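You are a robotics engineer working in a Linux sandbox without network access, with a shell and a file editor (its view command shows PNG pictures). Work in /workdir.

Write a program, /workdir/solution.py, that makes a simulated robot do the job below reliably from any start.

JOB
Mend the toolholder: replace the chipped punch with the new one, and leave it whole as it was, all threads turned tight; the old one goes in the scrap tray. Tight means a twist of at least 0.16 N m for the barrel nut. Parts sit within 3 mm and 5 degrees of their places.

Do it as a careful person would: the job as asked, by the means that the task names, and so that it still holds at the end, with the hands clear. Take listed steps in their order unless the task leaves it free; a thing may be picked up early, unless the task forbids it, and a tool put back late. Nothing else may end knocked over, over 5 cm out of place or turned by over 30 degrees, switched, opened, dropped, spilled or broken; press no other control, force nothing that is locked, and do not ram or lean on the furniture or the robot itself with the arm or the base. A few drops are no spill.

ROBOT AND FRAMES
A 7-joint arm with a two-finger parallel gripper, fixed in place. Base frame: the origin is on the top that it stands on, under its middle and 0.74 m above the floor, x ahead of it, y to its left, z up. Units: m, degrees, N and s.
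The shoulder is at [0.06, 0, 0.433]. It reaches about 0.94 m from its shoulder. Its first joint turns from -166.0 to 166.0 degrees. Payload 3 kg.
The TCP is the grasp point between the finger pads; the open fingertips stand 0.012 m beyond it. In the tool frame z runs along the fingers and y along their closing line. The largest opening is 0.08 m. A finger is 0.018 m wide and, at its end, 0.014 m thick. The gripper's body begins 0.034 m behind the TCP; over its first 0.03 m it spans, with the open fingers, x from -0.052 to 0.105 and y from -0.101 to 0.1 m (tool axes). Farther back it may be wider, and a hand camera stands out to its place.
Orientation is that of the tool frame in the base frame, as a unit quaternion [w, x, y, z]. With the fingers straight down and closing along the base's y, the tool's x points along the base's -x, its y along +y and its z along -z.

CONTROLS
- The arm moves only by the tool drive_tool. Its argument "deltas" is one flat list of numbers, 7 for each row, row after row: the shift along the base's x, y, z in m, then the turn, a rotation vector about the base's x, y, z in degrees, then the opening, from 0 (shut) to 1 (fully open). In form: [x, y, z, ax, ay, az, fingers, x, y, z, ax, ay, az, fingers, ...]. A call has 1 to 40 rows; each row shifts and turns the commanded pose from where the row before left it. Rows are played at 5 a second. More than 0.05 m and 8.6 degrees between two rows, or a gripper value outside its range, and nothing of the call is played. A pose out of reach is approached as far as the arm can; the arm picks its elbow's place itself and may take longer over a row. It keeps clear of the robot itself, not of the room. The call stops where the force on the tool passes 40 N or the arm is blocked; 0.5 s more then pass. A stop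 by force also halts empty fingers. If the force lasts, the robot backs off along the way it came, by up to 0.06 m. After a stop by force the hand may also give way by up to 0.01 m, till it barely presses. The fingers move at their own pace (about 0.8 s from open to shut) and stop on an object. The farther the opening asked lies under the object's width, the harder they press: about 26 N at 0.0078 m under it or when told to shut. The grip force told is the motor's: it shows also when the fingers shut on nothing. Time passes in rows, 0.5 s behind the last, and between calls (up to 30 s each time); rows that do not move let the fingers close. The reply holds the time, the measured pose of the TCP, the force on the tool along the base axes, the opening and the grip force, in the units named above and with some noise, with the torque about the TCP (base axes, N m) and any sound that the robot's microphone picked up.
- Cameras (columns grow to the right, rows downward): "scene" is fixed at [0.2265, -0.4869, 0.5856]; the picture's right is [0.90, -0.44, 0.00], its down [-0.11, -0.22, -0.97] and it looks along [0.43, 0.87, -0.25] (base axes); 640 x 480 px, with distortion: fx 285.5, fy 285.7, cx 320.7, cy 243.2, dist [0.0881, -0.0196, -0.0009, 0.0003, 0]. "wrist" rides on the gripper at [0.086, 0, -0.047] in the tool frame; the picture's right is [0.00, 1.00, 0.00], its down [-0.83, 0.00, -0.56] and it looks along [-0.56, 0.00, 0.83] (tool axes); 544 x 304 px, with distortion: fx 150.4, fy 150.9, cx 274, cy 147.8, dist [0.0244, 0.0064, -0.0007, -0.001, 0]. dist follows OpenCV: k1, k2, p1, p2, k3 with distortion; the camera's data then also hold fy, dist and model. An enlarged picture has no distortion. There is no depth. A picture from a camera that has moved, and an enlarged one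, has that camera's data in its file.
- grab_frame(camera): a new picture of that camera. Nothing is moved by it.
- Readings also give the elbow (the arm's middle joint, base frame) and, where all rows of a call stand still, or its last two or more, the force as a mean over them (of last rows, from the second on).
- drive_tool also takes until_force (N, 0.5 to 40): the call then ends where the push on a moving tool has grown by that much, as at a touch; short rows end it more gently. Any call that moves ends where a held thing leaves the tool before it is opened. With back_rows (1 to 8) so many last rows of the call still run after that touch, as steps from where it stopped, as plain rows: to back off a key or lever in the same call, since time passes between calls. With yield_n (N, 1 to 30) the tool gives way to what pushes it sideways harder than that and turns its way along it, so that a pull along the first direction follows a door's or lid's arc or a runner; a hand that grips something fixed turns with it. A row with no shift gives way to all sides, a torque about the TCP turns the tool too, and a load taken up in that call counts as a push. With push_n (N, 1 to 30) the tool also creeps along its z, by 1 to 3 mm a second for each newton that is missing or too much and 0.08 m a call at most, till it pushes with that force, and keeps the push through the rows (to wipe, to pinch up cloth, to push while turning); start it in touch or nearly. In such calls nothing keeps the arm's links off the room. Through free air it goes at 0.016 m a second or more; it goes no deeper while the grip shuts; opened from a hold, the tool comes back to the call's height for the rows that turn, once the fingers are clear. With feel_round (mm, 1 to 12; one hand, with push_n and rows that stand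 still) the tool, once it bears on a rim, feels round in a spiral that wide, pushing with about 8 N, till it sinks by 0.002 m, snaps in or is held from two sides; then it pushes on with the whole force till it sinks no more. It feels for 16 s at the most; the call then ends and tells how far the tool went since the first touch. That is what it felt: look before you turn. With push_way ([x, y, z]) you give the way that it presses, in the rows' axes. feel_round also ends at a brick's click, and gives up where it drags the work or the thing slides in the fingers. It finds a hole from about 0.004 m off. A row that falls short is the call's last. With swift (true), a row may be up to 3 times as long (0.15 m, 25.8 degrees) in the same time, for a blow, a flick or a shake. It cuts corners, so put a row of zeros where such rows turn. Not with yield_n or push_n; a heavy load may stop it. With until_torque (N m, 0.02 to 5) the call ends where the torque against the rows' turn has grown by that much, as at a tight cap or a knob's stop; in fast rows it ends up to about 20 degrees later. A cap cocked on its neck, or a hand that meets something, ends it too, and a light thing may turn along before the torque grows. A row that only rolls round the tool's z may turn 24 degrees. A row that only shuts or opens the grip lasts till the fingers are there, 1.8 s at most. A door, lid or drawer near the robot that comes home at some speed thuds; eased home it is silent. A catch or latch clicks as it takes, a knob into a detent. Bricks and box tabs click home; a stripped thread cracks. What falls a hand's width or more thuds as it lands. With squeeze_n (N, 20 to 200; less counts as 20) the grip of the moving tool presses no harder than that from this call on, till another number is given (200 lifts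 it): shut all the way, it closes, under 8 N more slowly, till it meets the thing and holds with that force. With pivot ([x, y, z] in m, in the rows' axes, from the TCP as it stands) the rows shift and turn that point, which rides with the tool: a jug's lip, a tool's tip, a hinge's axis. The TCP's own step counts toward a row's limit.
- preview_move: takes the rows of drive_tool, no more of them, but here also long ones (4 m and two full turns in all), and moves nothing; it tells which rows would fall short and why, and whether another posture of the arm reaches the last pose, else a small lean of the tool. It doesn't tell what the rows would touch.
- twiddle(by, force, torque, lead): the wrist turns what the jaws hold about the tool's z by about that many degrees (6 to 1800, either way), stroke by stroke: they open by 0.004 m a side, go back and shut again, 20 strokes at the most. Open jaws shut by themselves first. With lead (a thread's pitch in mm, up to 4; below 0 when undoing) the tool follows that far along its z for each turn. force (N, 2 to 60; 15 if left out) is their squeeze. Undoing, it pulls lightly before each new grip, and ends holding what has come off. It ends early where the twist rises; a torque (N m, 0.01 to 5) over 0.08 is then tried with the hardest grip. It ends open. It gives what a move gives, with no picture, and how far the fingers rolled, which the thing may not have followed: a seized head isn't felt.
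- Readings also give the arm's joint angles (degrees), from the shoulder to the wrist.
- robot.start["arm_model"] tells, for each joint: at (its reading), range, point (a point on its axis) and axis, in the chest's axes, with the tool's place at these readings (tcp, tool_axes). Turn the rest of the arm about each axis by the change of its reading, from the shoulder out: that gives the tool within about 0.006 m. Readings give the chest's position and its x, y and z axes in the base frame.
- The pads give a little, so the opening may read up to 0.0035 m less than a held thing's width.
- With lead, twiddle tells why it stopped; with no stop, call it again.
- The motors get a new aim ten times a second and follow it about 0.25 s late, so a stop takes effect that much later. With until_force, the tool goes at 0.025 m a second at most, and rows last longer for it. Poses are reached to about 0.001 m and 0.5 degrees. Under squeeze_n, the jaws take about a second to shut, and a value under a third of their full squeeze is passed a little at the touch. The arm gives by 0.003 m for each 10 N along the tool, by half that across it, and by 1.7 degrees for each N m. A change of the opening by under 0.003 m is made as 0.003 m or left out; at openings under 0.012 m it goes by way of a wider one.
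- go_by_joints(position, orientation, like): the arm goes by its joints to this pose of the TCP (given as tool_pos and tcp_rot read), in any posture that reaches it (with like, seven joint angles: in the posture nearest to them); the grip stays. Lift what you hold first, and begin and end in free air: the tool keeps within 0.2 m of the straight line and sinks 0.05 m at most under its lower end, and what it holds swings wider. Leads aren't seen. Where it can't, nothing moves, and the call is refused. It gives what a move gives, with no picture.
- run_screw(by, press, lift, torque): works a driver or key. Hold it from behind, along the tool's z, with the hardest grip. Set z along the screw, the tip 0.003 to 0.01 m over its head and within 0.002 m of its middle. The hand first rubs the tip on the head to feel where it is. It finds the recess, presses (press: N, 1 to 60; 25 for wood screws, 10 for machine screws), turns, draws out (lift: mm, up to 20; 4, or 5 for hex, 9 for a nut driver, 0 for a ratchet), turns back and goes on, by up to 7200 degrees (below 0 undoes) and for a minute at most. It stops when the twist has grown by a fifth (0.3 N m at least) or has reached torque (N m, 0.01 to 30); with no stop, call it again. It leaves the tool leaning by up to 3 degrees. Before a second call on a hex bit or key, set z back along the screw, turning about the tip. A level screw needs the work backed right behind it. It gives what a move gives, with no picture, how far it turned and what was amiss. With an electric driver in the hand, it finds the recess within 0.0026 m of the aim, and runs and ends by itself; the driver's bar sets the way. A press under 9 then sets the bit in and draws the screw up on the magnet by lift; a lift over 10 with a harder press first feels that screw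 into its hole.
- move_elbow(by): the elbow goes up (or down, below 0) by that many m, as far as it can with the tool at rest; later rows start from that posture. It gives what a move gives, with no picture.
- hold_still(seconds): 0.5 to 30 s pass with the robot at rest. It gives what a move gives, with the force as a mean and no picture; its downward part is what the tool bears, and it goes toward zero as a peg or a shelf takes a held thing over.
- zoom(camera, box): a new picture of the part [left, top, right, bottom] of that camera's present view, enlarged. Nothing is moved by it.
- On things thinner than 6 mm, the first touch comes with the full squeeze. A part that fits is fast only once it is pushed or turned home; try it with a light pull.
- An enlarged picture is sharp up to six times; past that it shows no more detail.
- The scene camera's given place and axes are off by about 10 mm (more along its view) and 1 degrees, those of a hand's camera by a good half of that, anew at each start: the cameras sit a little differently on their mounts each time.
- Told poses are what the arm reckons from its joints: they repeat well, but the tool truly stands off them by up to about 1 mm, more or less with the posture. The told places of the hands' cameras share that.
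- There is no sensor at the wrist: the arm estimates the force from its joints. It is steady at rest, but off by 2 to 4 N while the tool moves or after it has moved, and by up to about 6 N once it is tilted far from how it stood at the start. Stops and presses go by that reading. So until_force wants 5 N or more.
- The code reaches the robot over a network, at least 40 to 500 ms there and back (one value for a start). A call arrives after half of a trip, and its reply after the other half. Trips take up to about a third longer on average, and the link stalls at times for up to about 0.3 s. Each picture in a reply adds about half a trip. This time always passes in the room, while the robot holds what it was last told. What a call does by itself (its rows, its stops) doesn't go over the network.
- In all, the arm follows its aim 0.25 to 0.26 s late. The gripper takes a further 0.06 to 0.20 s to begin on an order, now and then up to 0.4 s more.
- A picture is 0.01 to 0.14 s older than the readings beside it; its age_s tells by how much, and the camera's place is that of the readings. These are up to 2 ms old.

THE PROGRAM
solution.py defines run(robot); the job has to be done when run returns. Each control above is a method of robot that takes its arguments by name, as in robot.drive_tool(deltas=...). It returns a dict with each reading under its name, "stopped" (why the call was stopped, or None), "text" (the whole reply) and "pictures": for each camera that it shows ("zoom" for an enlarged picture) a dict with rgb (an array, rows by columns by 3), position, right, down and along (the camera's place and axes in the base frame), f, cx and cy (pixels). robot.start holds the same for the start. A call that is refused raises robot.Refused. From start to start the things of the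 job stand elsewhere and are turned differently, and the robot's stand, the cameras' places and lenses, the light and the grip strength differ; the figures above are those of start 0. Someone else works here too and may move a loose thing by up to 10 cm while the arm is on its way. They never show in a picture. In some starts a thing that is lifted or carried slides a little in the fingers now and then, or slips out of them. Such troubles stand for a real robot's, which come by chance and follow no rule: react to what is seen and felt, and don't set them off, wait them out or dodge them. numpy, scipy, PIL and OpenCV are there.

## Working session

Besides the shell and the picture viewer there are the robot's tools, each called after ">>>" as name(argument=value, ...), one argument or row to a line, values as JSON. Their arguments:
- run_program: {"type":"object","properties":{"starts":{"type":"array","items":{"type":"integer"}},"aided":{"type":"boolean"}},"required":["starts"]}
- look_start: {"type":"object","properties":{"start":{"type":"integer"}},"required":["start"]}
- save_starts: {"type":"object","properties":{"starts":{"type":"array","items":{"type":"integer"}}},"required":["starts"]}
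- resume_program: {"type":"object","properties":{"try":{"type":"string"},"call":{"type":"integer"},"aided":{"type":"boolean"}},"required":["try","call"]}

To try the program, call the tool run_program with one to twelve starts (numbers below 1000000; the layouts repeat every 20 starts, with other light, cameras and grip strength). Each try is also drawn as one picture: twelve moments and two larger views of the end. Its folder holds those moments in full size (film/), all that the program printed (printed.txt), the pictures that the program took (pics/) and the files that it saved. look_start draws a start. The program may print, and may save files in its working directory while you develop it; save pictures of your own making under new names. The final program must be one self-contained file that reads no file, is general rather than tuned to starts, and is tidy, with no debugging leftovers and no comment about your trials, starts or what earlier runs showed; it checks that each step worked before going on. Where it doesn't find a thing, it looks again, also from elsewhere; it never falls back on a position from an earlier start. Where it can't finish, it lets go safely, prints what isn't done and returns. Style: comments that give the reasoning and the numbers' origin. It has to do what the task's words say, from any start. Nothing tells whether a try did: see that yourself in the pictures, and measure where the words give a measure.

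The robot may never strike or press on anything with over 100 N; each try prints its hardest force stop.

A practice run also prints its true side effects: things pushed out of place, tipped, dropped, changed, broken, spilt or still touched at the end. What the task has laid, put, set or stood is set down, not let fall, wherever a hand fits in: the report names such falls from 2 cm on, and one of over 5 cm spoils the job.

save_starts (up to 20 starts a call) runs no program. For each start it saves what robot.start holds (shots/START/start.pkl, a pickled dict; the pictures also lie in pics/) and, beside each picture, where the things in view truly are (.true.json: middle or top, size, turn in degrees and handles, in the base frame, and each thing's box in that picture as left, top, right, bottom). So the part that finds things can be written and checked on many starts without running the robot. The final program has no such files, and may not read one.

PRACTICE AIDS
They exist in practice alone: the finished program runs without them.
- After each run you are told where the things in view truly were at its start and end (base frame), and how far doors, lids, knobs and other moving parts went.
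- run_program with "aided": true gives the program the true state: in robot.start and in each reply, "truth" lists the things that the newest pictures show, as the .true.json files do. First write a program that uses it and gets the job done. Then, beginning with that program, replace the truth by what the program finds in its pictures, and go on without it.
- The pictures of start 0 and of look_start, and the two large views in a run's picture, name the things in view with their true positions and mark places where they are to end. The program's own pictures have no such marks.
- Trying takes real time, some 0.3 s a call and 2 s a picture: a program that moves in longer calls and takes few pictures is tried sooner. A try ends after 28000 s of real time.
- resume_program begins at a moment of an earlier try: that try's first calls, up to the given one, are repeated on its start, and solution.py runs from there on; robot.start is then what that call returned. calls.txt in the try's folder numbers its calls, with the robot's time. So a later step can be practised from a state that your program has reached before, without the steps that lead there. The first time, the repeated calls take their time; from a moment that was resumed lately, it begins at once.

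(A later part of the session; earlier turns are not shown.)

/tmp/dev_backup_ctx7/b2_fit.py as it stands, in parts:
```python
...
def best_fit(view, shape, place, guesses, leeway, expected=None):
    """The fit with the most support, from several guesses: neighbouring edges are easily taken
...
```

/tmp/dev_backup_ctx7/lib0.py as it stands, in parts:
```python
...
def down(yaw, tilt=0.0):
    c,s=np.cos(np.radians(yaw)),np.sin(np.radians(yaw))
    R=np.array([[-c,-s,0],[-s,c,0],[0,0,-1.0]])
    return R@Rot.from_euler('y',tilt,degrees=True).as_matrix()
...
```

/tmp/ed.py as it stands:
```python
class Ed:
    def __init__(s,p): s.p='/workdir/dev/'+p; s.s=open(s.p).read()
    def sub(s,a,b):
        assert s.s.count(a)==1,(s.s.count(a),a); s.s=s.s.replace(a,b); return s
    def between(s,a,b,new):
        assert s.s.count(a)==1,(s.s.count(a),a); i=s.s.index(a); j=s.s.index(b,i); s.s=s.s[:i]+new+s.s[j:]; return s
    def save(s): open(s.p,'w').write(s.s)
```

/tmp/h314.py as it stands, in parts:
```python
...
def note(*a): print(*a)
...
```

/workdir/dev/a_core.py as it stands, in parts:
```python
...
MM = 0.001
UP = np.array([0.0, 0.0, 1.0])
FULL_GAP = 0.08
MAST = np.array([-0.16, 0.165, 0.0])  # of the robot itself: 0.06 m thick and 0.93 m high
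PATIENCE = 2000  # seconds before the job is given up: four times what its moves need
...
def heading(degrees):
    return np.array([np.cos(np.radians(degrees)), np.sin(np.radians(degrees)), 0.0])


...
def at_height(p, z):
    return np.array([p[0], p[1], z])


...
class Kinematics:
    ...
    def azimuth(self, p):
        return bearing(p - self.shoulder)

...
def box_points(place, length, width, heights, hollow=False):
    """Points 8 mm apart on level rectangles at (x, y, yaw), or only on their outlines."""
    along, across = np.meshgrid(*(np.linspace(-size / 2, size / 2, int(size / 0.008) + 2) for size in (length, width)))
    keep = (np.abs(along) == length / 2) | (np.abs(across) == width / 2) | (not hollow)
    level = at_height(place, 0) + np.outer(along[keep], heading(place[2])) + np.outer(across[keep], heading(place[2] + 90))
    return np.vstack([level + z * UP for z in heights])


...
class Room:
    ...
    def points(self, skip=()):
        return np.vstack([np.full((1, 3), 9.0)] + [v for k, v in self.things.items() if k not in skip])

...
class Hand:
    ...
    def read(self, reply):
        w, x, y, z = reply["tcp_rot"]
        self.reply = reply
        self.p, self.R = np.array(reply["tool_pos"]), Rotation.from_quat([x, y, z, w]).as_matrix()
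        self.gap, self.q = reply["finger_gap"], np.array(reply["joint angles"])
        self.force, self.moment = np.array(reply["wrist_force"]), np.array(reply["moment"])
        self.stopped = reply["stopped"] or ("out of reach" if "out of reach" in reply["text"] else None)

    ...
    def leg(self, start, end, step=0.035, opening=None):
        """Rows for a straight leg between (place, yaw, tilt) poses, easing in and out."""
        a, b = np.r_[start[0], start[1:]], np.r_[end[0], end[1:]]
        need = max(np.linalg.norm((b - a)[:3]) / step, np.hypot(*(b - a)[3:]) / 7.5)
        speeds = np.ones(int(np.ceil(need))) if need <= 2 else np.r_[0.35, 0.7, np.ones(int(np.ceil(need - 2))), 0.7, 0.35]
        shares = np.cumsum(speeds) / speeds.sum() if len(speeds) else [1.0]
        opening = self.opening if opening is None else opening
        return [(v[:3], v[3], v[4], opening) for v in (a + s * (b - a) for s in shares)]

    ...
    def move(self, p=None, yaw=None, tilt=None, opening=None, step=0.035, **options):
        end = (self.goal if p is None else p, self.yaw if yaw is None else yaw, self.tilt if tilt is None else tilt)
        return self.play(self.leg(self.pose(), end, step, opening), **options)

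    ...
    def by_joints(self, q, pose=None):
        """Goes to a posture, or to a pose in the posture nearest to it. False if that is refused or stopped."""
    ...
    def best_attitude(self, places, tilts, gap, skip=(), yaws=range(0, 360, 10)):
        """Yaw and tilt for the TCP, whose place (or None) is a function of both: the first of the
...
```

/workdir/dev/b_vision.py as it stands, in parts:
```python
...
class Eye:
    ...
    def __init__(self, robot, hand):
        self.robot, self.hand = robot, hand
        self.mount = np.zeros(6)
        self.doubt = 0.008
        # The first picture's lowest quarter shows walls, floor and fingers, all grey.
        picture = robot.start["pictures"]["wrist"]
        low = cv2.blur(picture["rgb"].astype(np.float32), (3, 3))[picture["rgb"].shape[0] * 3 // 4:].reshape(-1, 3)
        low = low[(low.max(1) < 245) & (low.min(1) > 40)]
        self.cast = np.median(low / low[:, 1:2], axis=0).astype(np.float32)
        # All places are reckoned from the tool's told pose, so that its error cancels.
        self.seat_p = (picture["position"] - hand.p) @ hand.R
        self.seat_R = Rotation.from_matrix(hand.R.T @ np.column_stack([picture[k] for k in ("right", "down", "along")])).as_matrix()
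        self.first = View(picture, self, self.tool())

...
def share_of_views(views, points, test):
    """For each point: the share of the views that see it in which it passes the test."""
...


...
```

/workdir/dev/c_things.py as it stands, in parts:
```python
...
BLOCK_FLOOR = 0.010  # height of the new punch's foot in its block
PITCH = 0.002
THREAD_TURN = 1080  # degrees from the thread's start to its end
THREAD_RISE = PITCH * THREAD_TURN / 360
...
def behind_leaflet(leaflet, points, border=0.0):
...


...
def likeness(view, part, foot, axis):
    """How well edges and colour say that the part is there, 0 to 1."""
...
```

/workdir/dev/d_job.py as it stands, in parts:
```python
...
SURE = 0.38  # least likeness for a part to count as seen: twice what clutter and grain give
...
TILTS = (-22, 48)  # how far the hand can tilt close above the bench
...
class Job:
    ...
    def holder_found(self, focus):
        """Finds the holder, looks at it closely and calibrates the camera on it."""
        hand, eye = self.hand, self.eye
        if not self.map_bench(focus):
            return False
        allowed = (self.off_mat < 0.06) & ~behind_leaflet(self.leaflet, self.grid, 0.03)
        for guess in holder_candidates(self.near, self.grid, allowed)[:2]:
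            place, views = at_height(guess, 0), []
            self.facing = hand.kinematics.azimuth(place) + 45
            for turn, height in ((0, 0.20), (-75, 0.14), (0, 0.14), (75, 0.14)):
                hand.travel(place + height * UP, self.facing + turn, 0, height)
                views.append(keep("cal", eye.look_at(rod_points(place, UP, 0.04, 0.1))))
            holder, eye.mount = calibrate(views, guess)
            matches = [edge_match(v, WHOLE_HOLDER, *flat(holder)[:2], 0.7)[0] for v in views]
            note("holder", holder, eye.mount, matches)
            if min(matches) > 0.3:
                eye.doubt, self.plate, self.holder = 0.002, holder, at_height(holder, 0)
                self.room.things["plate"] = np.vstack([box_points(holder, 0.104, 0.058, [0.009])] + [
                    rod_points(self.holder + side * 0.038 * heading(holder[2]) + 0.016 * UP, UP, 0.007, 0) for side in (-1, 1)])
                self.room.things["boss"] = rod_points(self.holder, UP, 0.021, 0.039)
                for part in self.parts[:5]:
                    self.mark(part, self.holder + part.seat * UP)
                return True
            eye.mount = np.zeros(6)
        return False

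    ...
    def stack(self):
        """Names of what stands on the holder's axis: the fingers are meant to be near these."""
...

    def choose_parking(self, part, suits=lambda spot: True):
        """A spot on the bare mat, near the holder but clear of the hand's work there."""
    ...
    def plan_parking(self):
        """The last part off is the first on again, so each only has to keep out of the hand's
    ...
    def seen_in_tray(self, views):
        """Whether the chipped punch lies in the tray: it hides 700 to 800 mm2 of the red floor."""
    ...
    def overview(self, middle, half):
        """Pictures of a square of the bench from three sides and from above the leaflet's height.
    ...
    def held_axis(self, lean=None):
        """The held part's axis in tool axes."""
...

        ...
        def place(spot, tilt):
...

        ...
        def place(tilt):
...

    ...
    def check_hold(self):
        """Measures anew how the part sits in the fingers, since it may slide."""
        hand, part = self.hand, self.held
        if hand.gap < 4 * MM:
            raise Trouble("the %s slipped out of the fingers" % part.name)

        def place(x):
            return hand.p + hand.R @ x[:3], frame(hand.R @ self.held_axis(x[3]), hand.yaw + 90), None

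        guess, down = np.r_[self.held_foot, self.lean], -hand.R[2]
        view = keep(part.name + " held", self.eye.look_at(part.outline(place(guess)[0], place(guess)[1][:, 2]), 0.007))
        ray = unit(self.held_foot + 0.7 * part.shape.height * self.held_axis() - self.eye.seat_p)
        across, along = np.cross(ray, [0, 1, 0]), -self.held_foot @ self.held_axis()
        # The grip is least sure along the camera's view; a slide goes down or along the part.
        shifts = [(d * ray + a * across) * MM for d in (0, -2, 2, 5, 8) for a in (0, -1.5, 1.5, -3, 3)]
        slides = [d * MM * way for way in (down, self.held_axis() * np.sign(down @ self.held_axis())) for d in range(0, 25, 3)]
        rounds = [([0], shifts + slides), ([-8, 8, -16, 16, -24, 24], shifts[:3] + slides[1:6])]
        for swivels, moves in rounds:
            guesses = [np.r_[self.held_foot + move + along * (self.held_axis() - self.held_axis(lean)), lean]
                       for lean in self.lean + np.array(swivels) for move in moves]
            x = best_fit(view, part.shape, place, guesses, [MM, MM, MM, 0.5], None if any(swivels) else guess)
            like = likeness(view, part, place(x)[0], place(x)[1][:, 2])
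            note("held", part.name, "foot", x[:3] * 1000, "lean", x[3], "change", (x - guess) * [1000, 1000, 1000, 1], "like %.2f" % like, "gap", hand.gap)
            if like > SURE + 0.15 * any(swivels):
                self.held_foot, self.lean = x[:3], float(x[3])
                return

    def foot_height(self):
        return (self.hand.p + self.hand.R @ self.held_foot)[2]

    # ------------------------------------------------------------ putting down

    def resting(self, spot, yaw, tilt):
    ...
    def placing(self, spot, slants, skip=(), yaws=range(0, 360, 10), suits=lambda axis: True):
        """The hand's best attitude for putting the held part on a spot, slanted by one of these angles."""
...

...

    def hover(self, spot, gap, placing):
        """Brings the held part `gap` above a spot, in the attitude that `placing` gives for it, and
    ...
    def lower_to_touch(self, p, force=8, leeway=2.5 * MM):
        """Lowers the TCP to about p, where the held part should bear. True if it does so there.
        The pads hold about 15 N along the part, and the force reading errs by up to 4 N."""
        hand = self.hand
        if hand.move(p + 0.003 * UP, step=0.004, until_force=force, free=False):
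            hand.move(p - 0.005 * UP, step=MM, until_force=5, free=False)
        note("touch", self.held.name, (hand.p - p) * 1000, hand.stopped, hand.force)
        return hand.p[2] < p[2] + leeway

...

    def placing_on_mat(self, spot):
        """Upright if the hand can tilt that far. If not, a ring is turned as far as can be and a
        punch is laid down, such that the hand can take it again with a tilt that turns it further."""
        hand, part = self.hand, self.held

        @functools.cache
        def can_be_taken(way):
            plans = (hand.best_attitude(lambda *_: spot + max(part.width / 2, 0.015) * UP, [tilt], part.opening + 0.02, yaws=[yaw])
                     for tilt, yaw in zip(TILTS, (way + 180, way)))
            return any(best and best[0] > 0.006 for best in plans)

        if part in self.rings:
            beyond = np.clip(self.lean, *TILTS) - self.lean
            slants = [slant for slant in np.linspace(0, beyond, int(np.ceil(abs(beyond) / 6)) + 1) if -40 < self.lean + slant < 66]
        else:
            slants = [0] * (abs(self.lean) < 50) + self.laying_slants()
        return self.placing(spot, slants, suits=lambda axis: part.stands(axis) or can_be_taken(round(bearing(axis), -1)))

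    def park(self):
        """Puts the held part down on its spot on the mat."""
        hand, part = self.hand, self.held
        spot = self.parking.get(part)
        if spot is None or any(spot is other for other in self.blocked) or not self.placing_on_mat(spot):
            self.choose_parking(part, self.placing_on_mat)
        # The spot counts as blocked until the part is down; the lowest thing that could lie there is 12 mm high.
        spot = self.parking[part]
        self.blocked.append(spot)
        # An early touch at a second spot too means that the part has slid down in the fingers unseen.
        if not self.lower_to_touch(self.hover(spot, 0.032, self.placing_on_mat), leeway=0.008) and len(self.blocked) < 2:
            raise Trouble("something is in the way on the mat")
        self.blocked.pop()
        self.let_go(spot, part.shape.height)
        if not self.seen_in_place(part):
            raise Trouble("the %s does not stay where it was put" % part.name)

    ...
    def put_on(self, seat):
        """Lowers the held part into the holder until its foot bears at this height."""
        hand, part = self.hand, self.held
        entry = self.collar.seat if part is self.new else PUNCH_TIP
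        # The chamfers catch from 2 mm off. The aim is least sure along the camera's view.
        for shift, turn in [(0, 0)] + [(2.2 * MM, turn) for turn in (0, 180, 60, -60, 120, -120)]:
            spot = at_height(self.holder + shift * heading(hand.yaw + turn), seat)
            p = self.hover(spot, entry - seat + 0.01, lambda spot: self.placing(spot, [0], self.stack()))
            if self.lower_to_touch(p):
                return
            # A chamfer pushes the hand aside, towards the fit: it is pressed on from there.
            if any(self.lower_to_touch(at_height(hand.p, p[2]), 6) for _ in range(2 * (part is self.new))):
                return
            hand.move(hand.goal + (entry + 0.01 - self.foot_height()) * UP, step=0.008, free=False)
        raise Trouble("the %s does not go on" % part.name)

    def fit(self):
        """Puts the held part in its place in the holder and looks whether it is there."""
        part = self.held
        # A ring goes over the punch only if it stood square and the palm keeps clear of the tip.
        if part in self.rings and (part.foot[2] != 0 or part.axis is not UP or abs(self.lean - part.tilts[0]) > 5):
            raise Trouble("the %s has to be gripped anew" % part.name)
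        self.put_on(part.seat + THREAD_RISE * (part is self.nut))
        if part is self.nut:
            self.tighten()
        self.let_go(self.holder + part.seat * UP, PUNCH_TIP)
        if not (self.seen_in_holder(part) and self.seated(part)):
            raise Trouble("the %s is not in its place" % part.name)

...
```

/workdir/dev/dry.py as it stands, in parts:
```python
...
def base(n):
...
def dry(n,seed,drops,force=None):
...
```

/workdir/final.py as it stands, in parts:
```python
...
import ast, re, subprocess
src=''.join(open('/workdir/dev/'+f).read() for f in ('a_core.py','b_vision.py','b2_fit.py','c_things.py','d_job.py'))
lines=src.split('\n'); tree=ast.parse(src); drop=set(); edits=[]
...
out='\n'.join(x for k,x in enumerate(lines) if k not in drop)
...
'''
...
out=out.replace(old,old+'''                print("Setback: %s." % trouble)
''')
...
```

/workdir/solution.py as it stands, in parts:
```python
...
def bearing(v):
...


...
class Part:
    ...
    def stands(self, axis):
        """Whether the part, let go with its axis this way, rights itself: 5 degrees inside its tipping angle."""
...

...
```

```bash
cd /workdir && python3 - <<'E'
exec(open('/tmp/ed.py').read())
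e=Ed('d_job.py')
e.between('''        # The grip is least sure along''','''    def foot_height(self):''','''        # The grip is least sure along the camera's view; a slide goes down or along the part.
        shifts = [(d * ray + a * across) * MM for d in (0, -2, 2, 5) for a in (0, -1.5, 1.5, -3, 3)]
        slides = [d * MM * way for d in range(3, 25, 3) for way in (down, self.held_axis() * np.sign(down @ self.held_axis()))]
        # Long slides and swivels are easily fancied, so they are tried last and have to fit clearly better.
        fit, least = guess, SURE
        for swivels, moves in (([0], shifts + slides[:4]), ([0], slides[4:]), ([-8, 8, -16, 16, -24, 24], shifts[:3] + slides[:8:2])):
            guesses = [np.r_[guess[:3] + move + along * (self.held_axis() - self.held_axis(lean)), lean]
                       for lean in guess[3] + np.array(swivels) for move in moves]
            x = best_fit(view, part.shape, place, guesses, [MM, MM, MM, 0.5], guess)
            like = likeness(view, part, place(x)[0], place(x)[1][:, 2])
            note("held", part.name, "foot", x[:3] * 1000, "lean", x[3], "change", (x - guess) * [1000, 1000, 1000, 1], "like %.2f" % like, "gap", hand.gap)
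            if like > least:
                fit = x
                if like > SURE + 0.1:
                    break
            least = max(least, like + 0.15)
        self.held_foot, self.lean = fit[:3], float(fit[3])

''')
e.sub("hand.move(p - 0.005 * UP, step=MM, until_force=5, free=False)","hand.move(p - 0.01 * UP, step=MM, until_force=5, free=False)")
e.sub("for _ in range(2 * (part is self.new))","for _ in range(3 * (part is self.new))")
e.save()
E
python3 /tmp/h314.py 2>&1 | tail -20 | cut -c1-150; python3 final.py
```

```text
['stopped', 'text', 'clock', 'tool_pos', 'tcp_rot', 'wrist_force', 'moment', 'finger_gap', 'grip_force', 'joint angles', 'elbow', 'chest position', 'c
held new punch foot [ 0.1529  0.1119 55.5963] lean -0.038046444172142875 change [ 0.0969  0.2019 -0.1037 -0.038 ] like 0.16 gap 0.0108
held new punch foot [-0.1019 -0.0072 68.4214] lean -0.005636468761727375 change [-0.1579  0.0828 12.7214 -0.0056] like 0.64 gap 0.0108
159 190_zoom.json 0.6061549186706543
held new punch foot [ 0.0093 -0.1385 61.7675] lean 0.016715682539285563 change [-0.0467 -0.0485  6.0675  0.0167] like 0.29 gap 0.0108
held new punch foot [ 0.3119 -0.121  68.2842] lean 0.020043805180718674 change [ 0.2559 -0.031  12.5842  0.02  ] like 0.61 gap 0.0108
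163 194_zoom.json 0.5945308208465576
held new punch foot [ 1.0641 -0.1476 57.6842] lean 0.07875900711114717 change [ 1.0081 -0.0576  1.9842  0.0788] like 0.25 gap 0.0111
held new punch foot [ 0.11   -0.1014 68.2997] lean 0.046158243128610776 change [ 0.054  -0.0114 12.5997  0.0462] like 0.58 gap 0.0111
172 204_zoom.json 0.5830705165863037
held new punch foot [ 1.3059 -0.3852 57.5216] lean 0.05381420545810353 change [ 1.2499 -0.2952  1.8216  0.0538] like 0.24 gap 0.0111
held new punch foot [ 0.1826 -0.3189 64.7329] lean 0.0014851577410693764 change [ 0.1266 -0.2289  9.0329  0.0015] like 0.46 gap 0.0111
held new punch foot [ 7.6478 -0.3598 64.2162] lean -7.988789407435422 change [ 7.5918 -0.2698  8.5162 -7.9888] like 0.39 gap 0.0111
181 214_zoom.json 1.2426328659057617
held new punch foot [-2.7198 -0.4883 61.0147] lean -0.008254937800229215 change [-2.7758 -0.3983  5.3147 -0.0083] like 0.35 gap 0.0111
held new punch foot [-0.721  -0.3082 67.5756] lean -0.01393913739836496 change [-0.777  -0.2182 11.8756 -0.0139] like 0.56 gap 0.0111
226 262_zoom.json 0.5851345062255859
held new punch foot [ 0.186  -0.1387 56.4026] lean 0.062223228260999 change [ 0.13   -0.0487  0.7026  0.0622] like 0.32 gap 0.0111
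held new punch foot [-0.4838 -0.0239 67.3633] lean -0.0976093087134608 change [-0.5398  0.0661 11.6633 -0.0976] like 0.63 gap 0.0111
232 269_zoom.json 0.5789296627044678
1729 lines; longest 145 ; leftovers []
```

```bash
cd /workdir && python3 - <<'E'
import ast,re,collections
s=open('solution.py').read(); t=ast.parse(s)
words=collections.Counter(re.findall(r'\w+',s))
defs=[n.name for n in ast.walk(t) if isinstance(n,(ast.FunctionDef,ast.ClassDef))]+[x.id for n in t.body if isinstance(n,ast.Assign) for x in n.targets if isinstance(x,ast.Name)]
print('unused defs',[d for d in defs if words[d]<2])
for f in ast.walk(t):
    if isinstance(f,ast.FunctionDef):
        st={n.id for n in ast.walk(f) if isinstance(n,ast.Name) and isinstance(n.ctx,ast.Store)}|{a.arg for a in f.args.args}
        ld={n.id for n in ast.walk(f) if isinstance(n,ast.Name) and isinstance(n.ctx,ast.Load)}
        if st-ld-{'_','self'}: print(f.name,st-ld-{'_','self'})
at=collections.Counter(n.attr for n in ast.walk(t) if isinstance(n,ast.Attribute) and isinstance(n.ctx,ast.Load))
print('unused attrs',{n.attr for n in ast.walk(t) if isinstance(n,ast.Attribute) and isinstance(n.ctx,ast.Store) and not at[n.attr]})
E
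awk 'length>130 {print FILENAME": "FNR": "$0}' dev/a_core.py dev/b_vision.py dev/b2_fit.py dev/c_things.py dev/d_job.py | grep -v 'note(' ; grep -n -i "truth\|trial\|\brun \|start [0-9]" solution.py
```

```text
unused defs []
park {'hand'}
scrap {'hand'}
unused attrs {'force'}
dev/a_core.py: 228:             self.read(self.robot.drive_tool(deltas=[0.0, 0.0, 0.0, *(turn / count).tolist(), float(self.opening / FULL_GAP)] * count))
dev/a_core.py: 353:             if np.abs(easy - self.q).max() < 25 or not any(self.by_joints(self.q + share * (easy - self.q)) for share in (1, 0.5, 0.25)):
dev/b_vision.py: 51:             xy = np.stack([x * grow + 2 * p1 * x * y + p2 * (r2 + 2 * x * x), y * grow + p1 * (r2 + 2 * y * y) + 2 * p2 * x * y], -1)
dev/b_vision.py: 92:         self.seat_R = Rotation.from_matrix(hand.R.T @ np.column_stack([picture[k] for k in ("right", "down", "along")])).as_matrix()
dev/c_things.py: 7:     return [(x, y, z) for x, y in [(a, b - c), (a - c, b), (c - a, b), (-a, b - c), (-a, c - b), (c - a, -b), (a - c, -b), (a, c - b)]]
dev/c_things.py: 89:     layer = share_of_views(views, grid, is_mat) + 0.5 * share_of_views(views, grid, is_wood) - share_of_views(views, grid, is_white)
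dev/c_things.py: 119:         matches = np.array([[edge_match(v, WHOLE_HOLDER, spots, frame(UP, yaw), 1.0, 3.0) for v in views] for yaw in range(0, 180, 6)])
dev/d_job.py: 73:         self.own_ground = ~strange & (self.off_mat < 0.2) & ((self.grid - at_height(leaflet, 0)) @ heading(leaflet[2] + 90) < 0.134)
dev/d_job.py: 123:         self.room.things["block"] = np.vstack([box_points(block, 0.11, 0.056, [0.01], hollow=True), box_points(block, 0.11, 0.056, [0.02])])
dev/d_job.py: 257:         p = at_height(shoulder + np.clip(reach, 0.42, 0.62) * heading(min(hand.kinematics.azimuth(middle), 100)), 0.3 + 0.06 * bool(self.held))
dev/d_job.py: 269:         free = self.own_ground[index[..., 0], index[..., 1]] & (points[..., 2] > -0.002) & ~behind_leaflet(self.leaflet, points, 0.005)
dev/d_job.py: 337:         if part is self.old and np.hypot(*(part.foot - self.tray)[:2]) < 0.15 and self.seen_in_tray(self.overview(at_height(self.tray, 0), 0.1)):
dev/d_job.py: 371:         along, across = ([bearing(part.axis) + turn + end + skew for end in (0, 180) for skew in (0, -10, 10, -20, 20)] for turn in (0, 90))
dev/d_job.py: 400:             for p, (_, yaw, tilt), before, after in ((middle, here, self.opening, 0.0), (spot, there, 0.0, self.opening)) if there else ():
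dev/d_job.py: 479:         for swivels, moves in (([0], shifts + slides[:4]), ([0], slides[4:]), ([-8, 8, -16, 16, -24, 24], shifts[:3] + slides[:8:2])):
dev/d_job.py: 555:         return [side * slant for slant in (78, 72, 84, 66, 60, 92) for side in (-1, 1) if -32 < self.lean + side * slant < TILTS[1] + 2]
dev/d_job.py: 564:             plans = (hand.best_attitude(lambda *_: spot + max(part.width / 2, 0.015) * UP, [tilt], part.opening + 0.02, yaws=[yaw])
dev/d_job.py: 570:             slants = [slant for slant in np.linspace(0, beyond, int(np.ceil(abs(beyond) / 6)) + 1) if -40 < self.lean + slant < 66]
648:    """For neighbouring origins: how well the picture's edges run along the shape's, from 0
1611:        """Half turns to the left; once the thread should be run out, a light pull tells. A nut
```

```bash
cd /workdir && python3 - <<'E'
exec(open('/tmp/ed.py').read())
e=Ed('a_core.py')
e.s='''"""Replaces the chipped punch of a toolholder.

From the base up the holder carries punch, collar, spring, nose and barrel nut. The program finds
the work with the hand camera, unscrews the nut, parks the rings on the mat, lays the chipped punch
in the scrap tray, and builds the holder up again round the new punch. Each part is looked at
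before it is gripped, in the fingers, and after it is put down; one that has slipped or was moved
is searched for, and the work goes on from wherever the parts then are.

Lengths are in metres and angles in degrees, in the base frame, unless a comment says otherwise.
"""
'''+e.s
e.sub('''            self.read(self.robot.drive_tool(deltas=[0.0, 0.0, 0.0, *(turn / count).tolist(), float(self.opening / FULL_GAP)] * count))
''','''            row = [0.0, 0.0, 0.0, *(turn / count).tolist(), float(self.opening / FULL_GAP)]
            self.read(self.robot.drive_tool(deltas=row * count))
''')
e.sub('''            if np.abs(easy - self.q).max() < 25 or not any(self.by_joints(self.q + share * (easy - self.q)) for share in (1, 0.5, 0.25)):
''','''            rest = easy - self.q
            if np.abs(rest).max() < 25 or not any(self.by_joints(self.q + share * (easy - self.q)) for share in (1, 0.5, 0.25)):
''')
e.sub('''            rest = easy - self.q
            if np.abs(rest).max() < 25 or not any(self.by_joints(self.q + share * (easy - self.q)) for share in (1, 0.5, 0.25)):
''','''            there = np.abs(easy - self.q).max() < 25
            if there or not any(self.by_joints(self.q + share * (easy - self.q)) for share in (1, 0.5, 0.25)):
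''')
e.sub('''        self.force, self.moment = np.array(reply["wrist_force"]), np.array(reply["moment"])
''','''        self.moment = np.array(reply["moment"])
''')
e.sub('''        """Rows for a straight leg between (place, yaw, tilt) poses, easing in and out."""''','''        """Rows for a straight leg between (place, yaw, tilt) poses, easing in and out, and
        within the 0.05 m and 8.6 degrees that a row may have."""''')
e.save()
e=Ed('b_vision.py')
e.sub('''            xy = np.stack([x * grow + 2 * p1 * x * y + p2 * (r2 + 2 * x * x), y * grow''','''            xy = np.stack([x * grow + 2 * p1 * x * y + p2 * (r2 + 2 * x * x),
                           y * grow''')
e.sub('''        self.seat_R = Rotation.from_matrix(hand.R.T @ np.column_stack([picture[k] for k in ("right", "down", "along")])).as_matrix()
''','''        axes = np.column_stack([picture[k] for k in ("right", "down", "along")])
        self.seat_R = Rotation.from_matrix(hand.R.T @ axes).as_matrix()
''')
e.sub("        self.doubt = 0.008\n","        self.doubt = 0.008  # how far the camera may be from its told place\n")
e.save()
e=Ed('c_things.py')
e.sub('''    return [(x, y, z) for x, y in [(a, b - c), (a - c, b), (c - a, b), (-a, b - c), (-a, c - b), (c - a, -b), (a - c, -b), (a, c - b)]]
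''','''    half = [(a, b - c), (a - c, b), (c - a, b), (-a, b - c)]
    return [(side * x, side * y, z) for side in (1, -1) for x, y in half]
''')
e.sub('''    layer = share_of_views(views, grid, is_mat) + 0.5 * share_of_views(views, grid, is_wood) - share_of_views(views, grid, is_white)
''','''    layer = sum(weight * share_of_views(views, grid, test) for weight, test in ((1, is_mat), (0.5, is_wood), (-1, is_white)))
''')
e.sub('''for v in views] for yaw in range(0, 180, 6)])''','''for v in views]
                            for yaw in range(0, 180, 6)])''')
e.sub("PITCH = 0.002\n","PITCH = 0.002  # of the barrel nut's thread\n")
e.save()
e=Ed('d_job.py')
e.s=e.s.replace(', hand.force','')
e.sub('''        self.own_ground = ~strange & (self.off_mat < 0.2) & ((self.grid - at_height(leaflet, 0)) @ heading(leaflet[2] + 90) < 0.134)
''','''        before_wall = (self.grid - at_height(leaflet, 0)) @ heading(leaflet[2] + 90) < 0.134
        self.own_ground = ~strange & (self.off_mat < 0.2) & before_wall
''')
e.sub('''[0.01], hollow=True), box_points(block, 0.11, 0.056, [0.02])])''','''[0.01], hollow=True),
                                               box_points(block, 0.11, 0.056, [0.02])])''')
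e.sub('''        p = at_height(shoulder + np.clip(reach, 0.42, 0.62) * heading(min(hand.kinematics.azimuth(middle), 100)), 0.3 + 0.06 * bool(self.held))
''','''        outward = heading(min(hand.kinematics.azimuth(middle), 100))
        p = at_height(shoulder + np.clip(reach, 0.42, 0.62) * outward, 0.36 if self.held else 0.3)
''')
e.sub('''        free = self.own_ground[index[..., 0], index[..., 1]] & (points[..., 2] > -0.002) & ~behind_leaflet(self.leaflet, points, 0.005)
''','''        free = self.own_ground[index[..., 0], index[..., 1]] & (points[..., 2] > -0.002)
        free &= ~behind_leaflet(self.leaflet, points, 0.005)
''')
e.sub('''        if part is self.old and np.hypot(*(part.foot - self.tray)[:2]) < 0.15 and self.seen_in_tray(self.overview(at_height(self.tray, 0), 0.1)):
''','''        tray = at_height(self.tray, 0)
        if part is self.old and np.hypot(*(part.foot - tray)[:2]) < 0.15 and self.seen_in_tray(self.overview(tray, 0.1)):
''')
e.sub('''for skew in (0, -10, 10, -20, 20)] for turn in (0, 90))''','''for skew in (0, -10, 10, -20, 20)]
                         for turn in (0, 90))''')
e.sub('''            for p, (_, yaw, tilt), before, after in ((middle, here, self.opening, 0.0), (spot, there, 0.0, self.opening)) if there else ():
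''','''            if not there:
                return
            for p, (_, yaw, tilt), before, after in ((middle, here, self.opening, 0.0), (spot, there, 0.0, self.opening)):
''')
e.sub('''        fit, least = guess, SURE
        for swivels, moves in (([0], shifts + slides[:4]), ([0], slides[4:]), ([-8, 8, -16, 16, -24, 24], shifts[:3] + slides[:8:2])):
''','''        rounds = [([0], shifts + slides[:4]), ([0], slides[4:]), ([-8, 8, -16, 16, -24, 24], shifts[:3] + slides[:8:2])]
        fit, least = guess, SURE
        for swivels, moves in rounds:
''')
e.sub('''        return [side * slant for slant in (78, 72, 84, 66, 60, 92) for side in (-1, 1) if -32 < self.lean + side * slant < TILTS[1] + 2]
''','''        slants = [side * slant for slant in (78, 72, 84, 66, 60, 92) for side in (-1, 1)]
        return [slant for slant in slants if -32 < self.lean + slant < TILTS[1] + 2]
''')
e.sub('''            plans = (hand.best_attitude(lambda *_: spot + max(part.width / 2, 0.015) * UP, [tilt], part.opening + 0.02, yaws=[yaw])
''','''            p = spot + max(part.width / 2, 0.015) * UP
            plans = (hand.best_attitude(lambda *_: p, [tilt], part.opening + 0.02, yaws=[yaw])
''')
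e.sub('''            slants = [slant for slant in np.linspace(0, beyond, int(np.ceil(abs(beyond) / 6)) + 1) if -40 < self.lean + slant < 66]
''','''            slants = np.linspace(0, beyond, int(np.ceil(abs(beyond) / 6)) + 1)
            slants = [slant for slant in slants if -40 < self.lean + slant < 66]
''')
e.sub('''        hand, part = self.hand, self.held
        spot = self.parking.get(part)
''','''        part = self.held
        spot = self.parking.get(part)
''')
e.sub('''        hand, eye = self.hand, self.eye
        for _ in range(3):
''','''        eye = self.eye
        for _ in range(3):
''')
e.sub("FULL_GAP = 0.08\n","FULL_GAP = 0.08\n") if False else None
e.sub('''        # The spot counts as blocked until the part is down; the lowest thing that could lie there is 12 mm high.
        spot = self.parking[part]
        self.blocked.append(spot)
        # An early touch at a second spot too means that the part has slid down in the fingers unseen.
''','''        # The spot counts as blocked until the part is down. The lowest thing that could lie there
        # is 12 mm high. An early touch at a second spot too means that the part has slid unseen.
        spot = self.parking[part]
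        self.blocked.append(spot)
''')
e.save()
E
grep -n "hand\b" dev/d_job.py | sed -n '/def scrap/,/def put_on/p'; sed -n '/def scrap/,/def put_on/p' dev/d_job.py | grep -n "hand"; sed -n '/def park/,/def scrap/p' dev/d_job.py | grep -n "hand"; timeout 400 python3 dev/dry.py 2 "[1]" "range(0,20,4)" 2>&1 | cut -c1-200; python3 final.py; python3 -c "
import runpy; m=runpy.run_path('/workdir/solution.py'); print(m['PLATE'])"
```

```text
 0/1 ok r0.39 t0 11s minroom 2 | nut nos spr col DROP:up@[0.06 0.49] col pun pun col spr DROP:up@[0.09 0.37] spr nos nut | {}
 4/1 ok r0.41 t16 19s minroom 4 | nut DROP:lie@[0.19 0.6 ] nut/68 nos DROP:lie@[0.22 0.44] nos/-70 spr col pun pun col spr nos nut | {}
 8/1 ok r0.56 t2 12s minroom 7 | nut DROP:lie@[0.33 0.46] nut/-42 nos spr DROP:up@[0.24 0.51] spr col pun pun col spr nos nut | {}
12/1 ok r0.40 t0 8s minroom 8 | nut nos spr DROP:lie@[0.26 0.44] spr/78 DROP:up@[0.39 0.37] spr col pun pun col spr nos nut | {}
16/1 FAIL r0.52 t0 86s minroom 11 | nut DROP:inv@[0.26 0.66] nut/168 | {'om on the mat for the barrel nut': 4}
1758 lines; longest 130 ; leftovers []
[(51.6, 22.7, 11.3), (45.800000000000004, 28.5, 11.3), (-45.800000000000004, 28.5, 11.3), (-51.6, 22.7, 11.3), (-51.6, -22.7, 11.3), (-45.800000000000004, -28.5, 11.3), (45.800000000000004, -28.5, 11.3), (51.6, -22.7, 11.3)]
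```

```bash
cd /workdir && cat > /tmp/dd.py <<'E'
exec(open('/workdir/dev/dry.py').read().split("if __name__")[0])
job=base(16); h=job.hand; job.plan_parking(); part=job.nut; job.held=part
for lean in (168,158,145,132):
    job.lean=lean; job.held_foot=-0.033*job.held_axis(); spot=job.parking[part]; t=time.time()
    print(lean,spot,job.placing_on_mat(spot),[job.placing(spot,[t_-lean]) for t_ in (48,54,60)],round(time.time()-t,1))
print(job.holder,job.leaflet,job.tray)
E
python3 /tmp/dd.py 2>&1 | tail -6 | cut -c1-260
```

```text
168 [-0.0263  0.5066  0.    ] None [(np.float64(0.025), 0.0, 48), (np.float64(0.025), 0.0, 54), (np.float64(0.005117285695930313), 0.0, 60)] 1.3
158 [-0.0263  0.5066  0.    ] None [(np.float64(0.025), 0.0, 48), (np.float64(0.02331105758785458), 0.0, 54), None] 1.3
145 [-0.0263  0.5066  0.    ] None [(np.float64(0.025), 0.0, 48), (np.float64(0.00941507348812011), 0.0, 54), None] 1.3
132 [-0.0263  0.5066  0.    ] None [(np.float64(0.025), 0.0, 48), (np.float64(0.025), 0.0, 54), (np.float64(0.0139169751339288), -10.0, 60)] 1.3
[0.1837 0.5866 0.    ] [ 0.0235  0.6575 42.7895] [ 0.3824  0.6462 77.1497]
```

```bash
cd /workdir && python3 - <<'E'
exec(open('/tmp/ed.py').read())
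e=Ed('d_job.py')
e.sub("part.opening + 0.02, yaws=[yaw])","part.opening + 0.02, yaws=[yaw, yaw - 20, yaw + 20])")
e.save()
E
timeout 560 python3 dev/dry.py 2 "[1]" "[16,1,3,5,7,9,11,13,15,19]" 2>&1 | cut -c1-190; python3 final.py
```

```text
16/1 FAIL r0.52 t0 124s minroom 11 | nut DROP:inv@[0.26 0.66] nut/168 | {'om on the mat for the barrel nut': 4}
 1/1 ok r0.55 t9 16s minroom -2 | nut nos DROP:up@[0.3  0.52] nos DROP:lie@[0.26 0.49] nos/-57 spr col pun pun col spr nos nut | {}
 3/1 ok r0.42 t23 30s minroom -1 | nut DROP:up@[0.08 0.56] nut nos spr col pun pun col DROP:lie@[0.13 0.64] PULL col/-90 col/68 col spr nos nut | {'for the hand at the punch collar': 1, 'ch 
 5/1 ok r0.58 t5 21s minroom 6 | nut DROP:inv@[0.33 0.61] nut/-132 DROP:inv@[0.46 0.47] nut/-132 nut/68 nos spr col pun pun col spr nos nut | {}
 7/1 ok r0.42 t0 11s minroom 12 | nut DROP:up@[0.05 0.47] nut nos spr col pun pun col spr DROP:up@[0.14 0.3 ] spr nos nut | {}
 9/1 ok r0.55 t0 8s minroom 2 | nut DROP:up@[0.24 0.51] nut nos spr DROP:lie@[0.28 0.56] spr/90 col pun pun col spr nos nut | {}
11/1 ok r0.40 t3 16s minroom 0 | nut nos spr DROP:up@[0.29 0.55] spr col pun pun col DROP:lie@[0.02 0.4 ] col/-42 col spr nos nut | {'ch collar has to be gripped anew': 1}
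13/1 ok r0.55 t4 11s minroom 11 | nut nos DROP:inv@[0.19 0.47] nos/-132 DROP:up@[0.1  0.37] nos spr col pun pun col spr nos nut | {}
15/1 FAIL r0.48 t2 32s minroom 9 | nut nos spr col DROP:up@[0.03 0.5 ] col pun pun DROP:lie@[0.23 0.88] | {'om for the hand at the new punch': 5}
19/1 ok r0.43 t5 32s minroom 7 | nut DROP:lie@[0.24 0.54] nut/-90 nut/68 nos DROP:lie@[0.13 0.68] PULL spr col pun pun col spr PULL nos/-56 nos nut | {'pper nose has to be gripped anew': 1, 
1758 lines; longest 130 ; leftovers []
```

```bash
cd /workdir && python3 - <<'E'
exec(open('/tmp/ed.py').read())
e=Ed('d_job.py')
e.sub("def placing_on_mat(self, spot):","def placing_on_mat(self, spot, choosy=True):")
e.sub('''punch is laid down, such that the hand can take it again with a tilt that turns it further."""''','''punch is laid down; if choosy, such that the hand can take it with a tilt that turns it further."""''')
e.sub('''        return self.placing(spot, slants, suits=lambda axis: part.stands(axis) or can_be_taken(round(bearing(axis), -1)))
''','''        return self.placing(spot, slants,
                            suits=lambda axis: not choosy or part.stands(axis) or can_be_taken(round(bearing(axis), -1)))
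''')
e.between('''        spot = self.parking.get(part)
''','''        # The spot counts as blocked''','''        spot, placing = self.parking.get(part), self.placing_on_mat
        if spot is None or any(spot is other for other in self.blocked) or not placing(spot):
            try:
                self.choose_parking(part, placing)
            except Trouble:
                placing = functools.partial(self.placing_on_mat, choosy=False)
                self.choose_parking(part, placing)
''')
e.sub("self.hover(spot, 0.032, self.placing_on_mat)","self.hover(spot, 0.032, placing)")
e.save()
E
timeout 400 python3 dev/dry.py 2 "[1]" "[16,5]" 2>&1 | cut -c1-250; python3 final.py; cp solution.py dev/final_v1.py
```

```text
16/1 FAIL r0.51 t0 70s minroom -0 | nut DROP:inv@[0.26 0.66] nut/168 nut/-70 nut/78 nos spr col pun pun DROP:lie@[0.24 0.84] | {'om for the hand at the new punch': 5}
 5/1 ok r0.58 t5 22s minroom 6 | nut DROP:inv@[0.33 0.61] nut/-132 DROP:inv@[0.46 0.47] nut/-132 nut/68 nos spr col pun pun col spr nos nut | {}
1763 lines; longest 130 ; leftovers []
```

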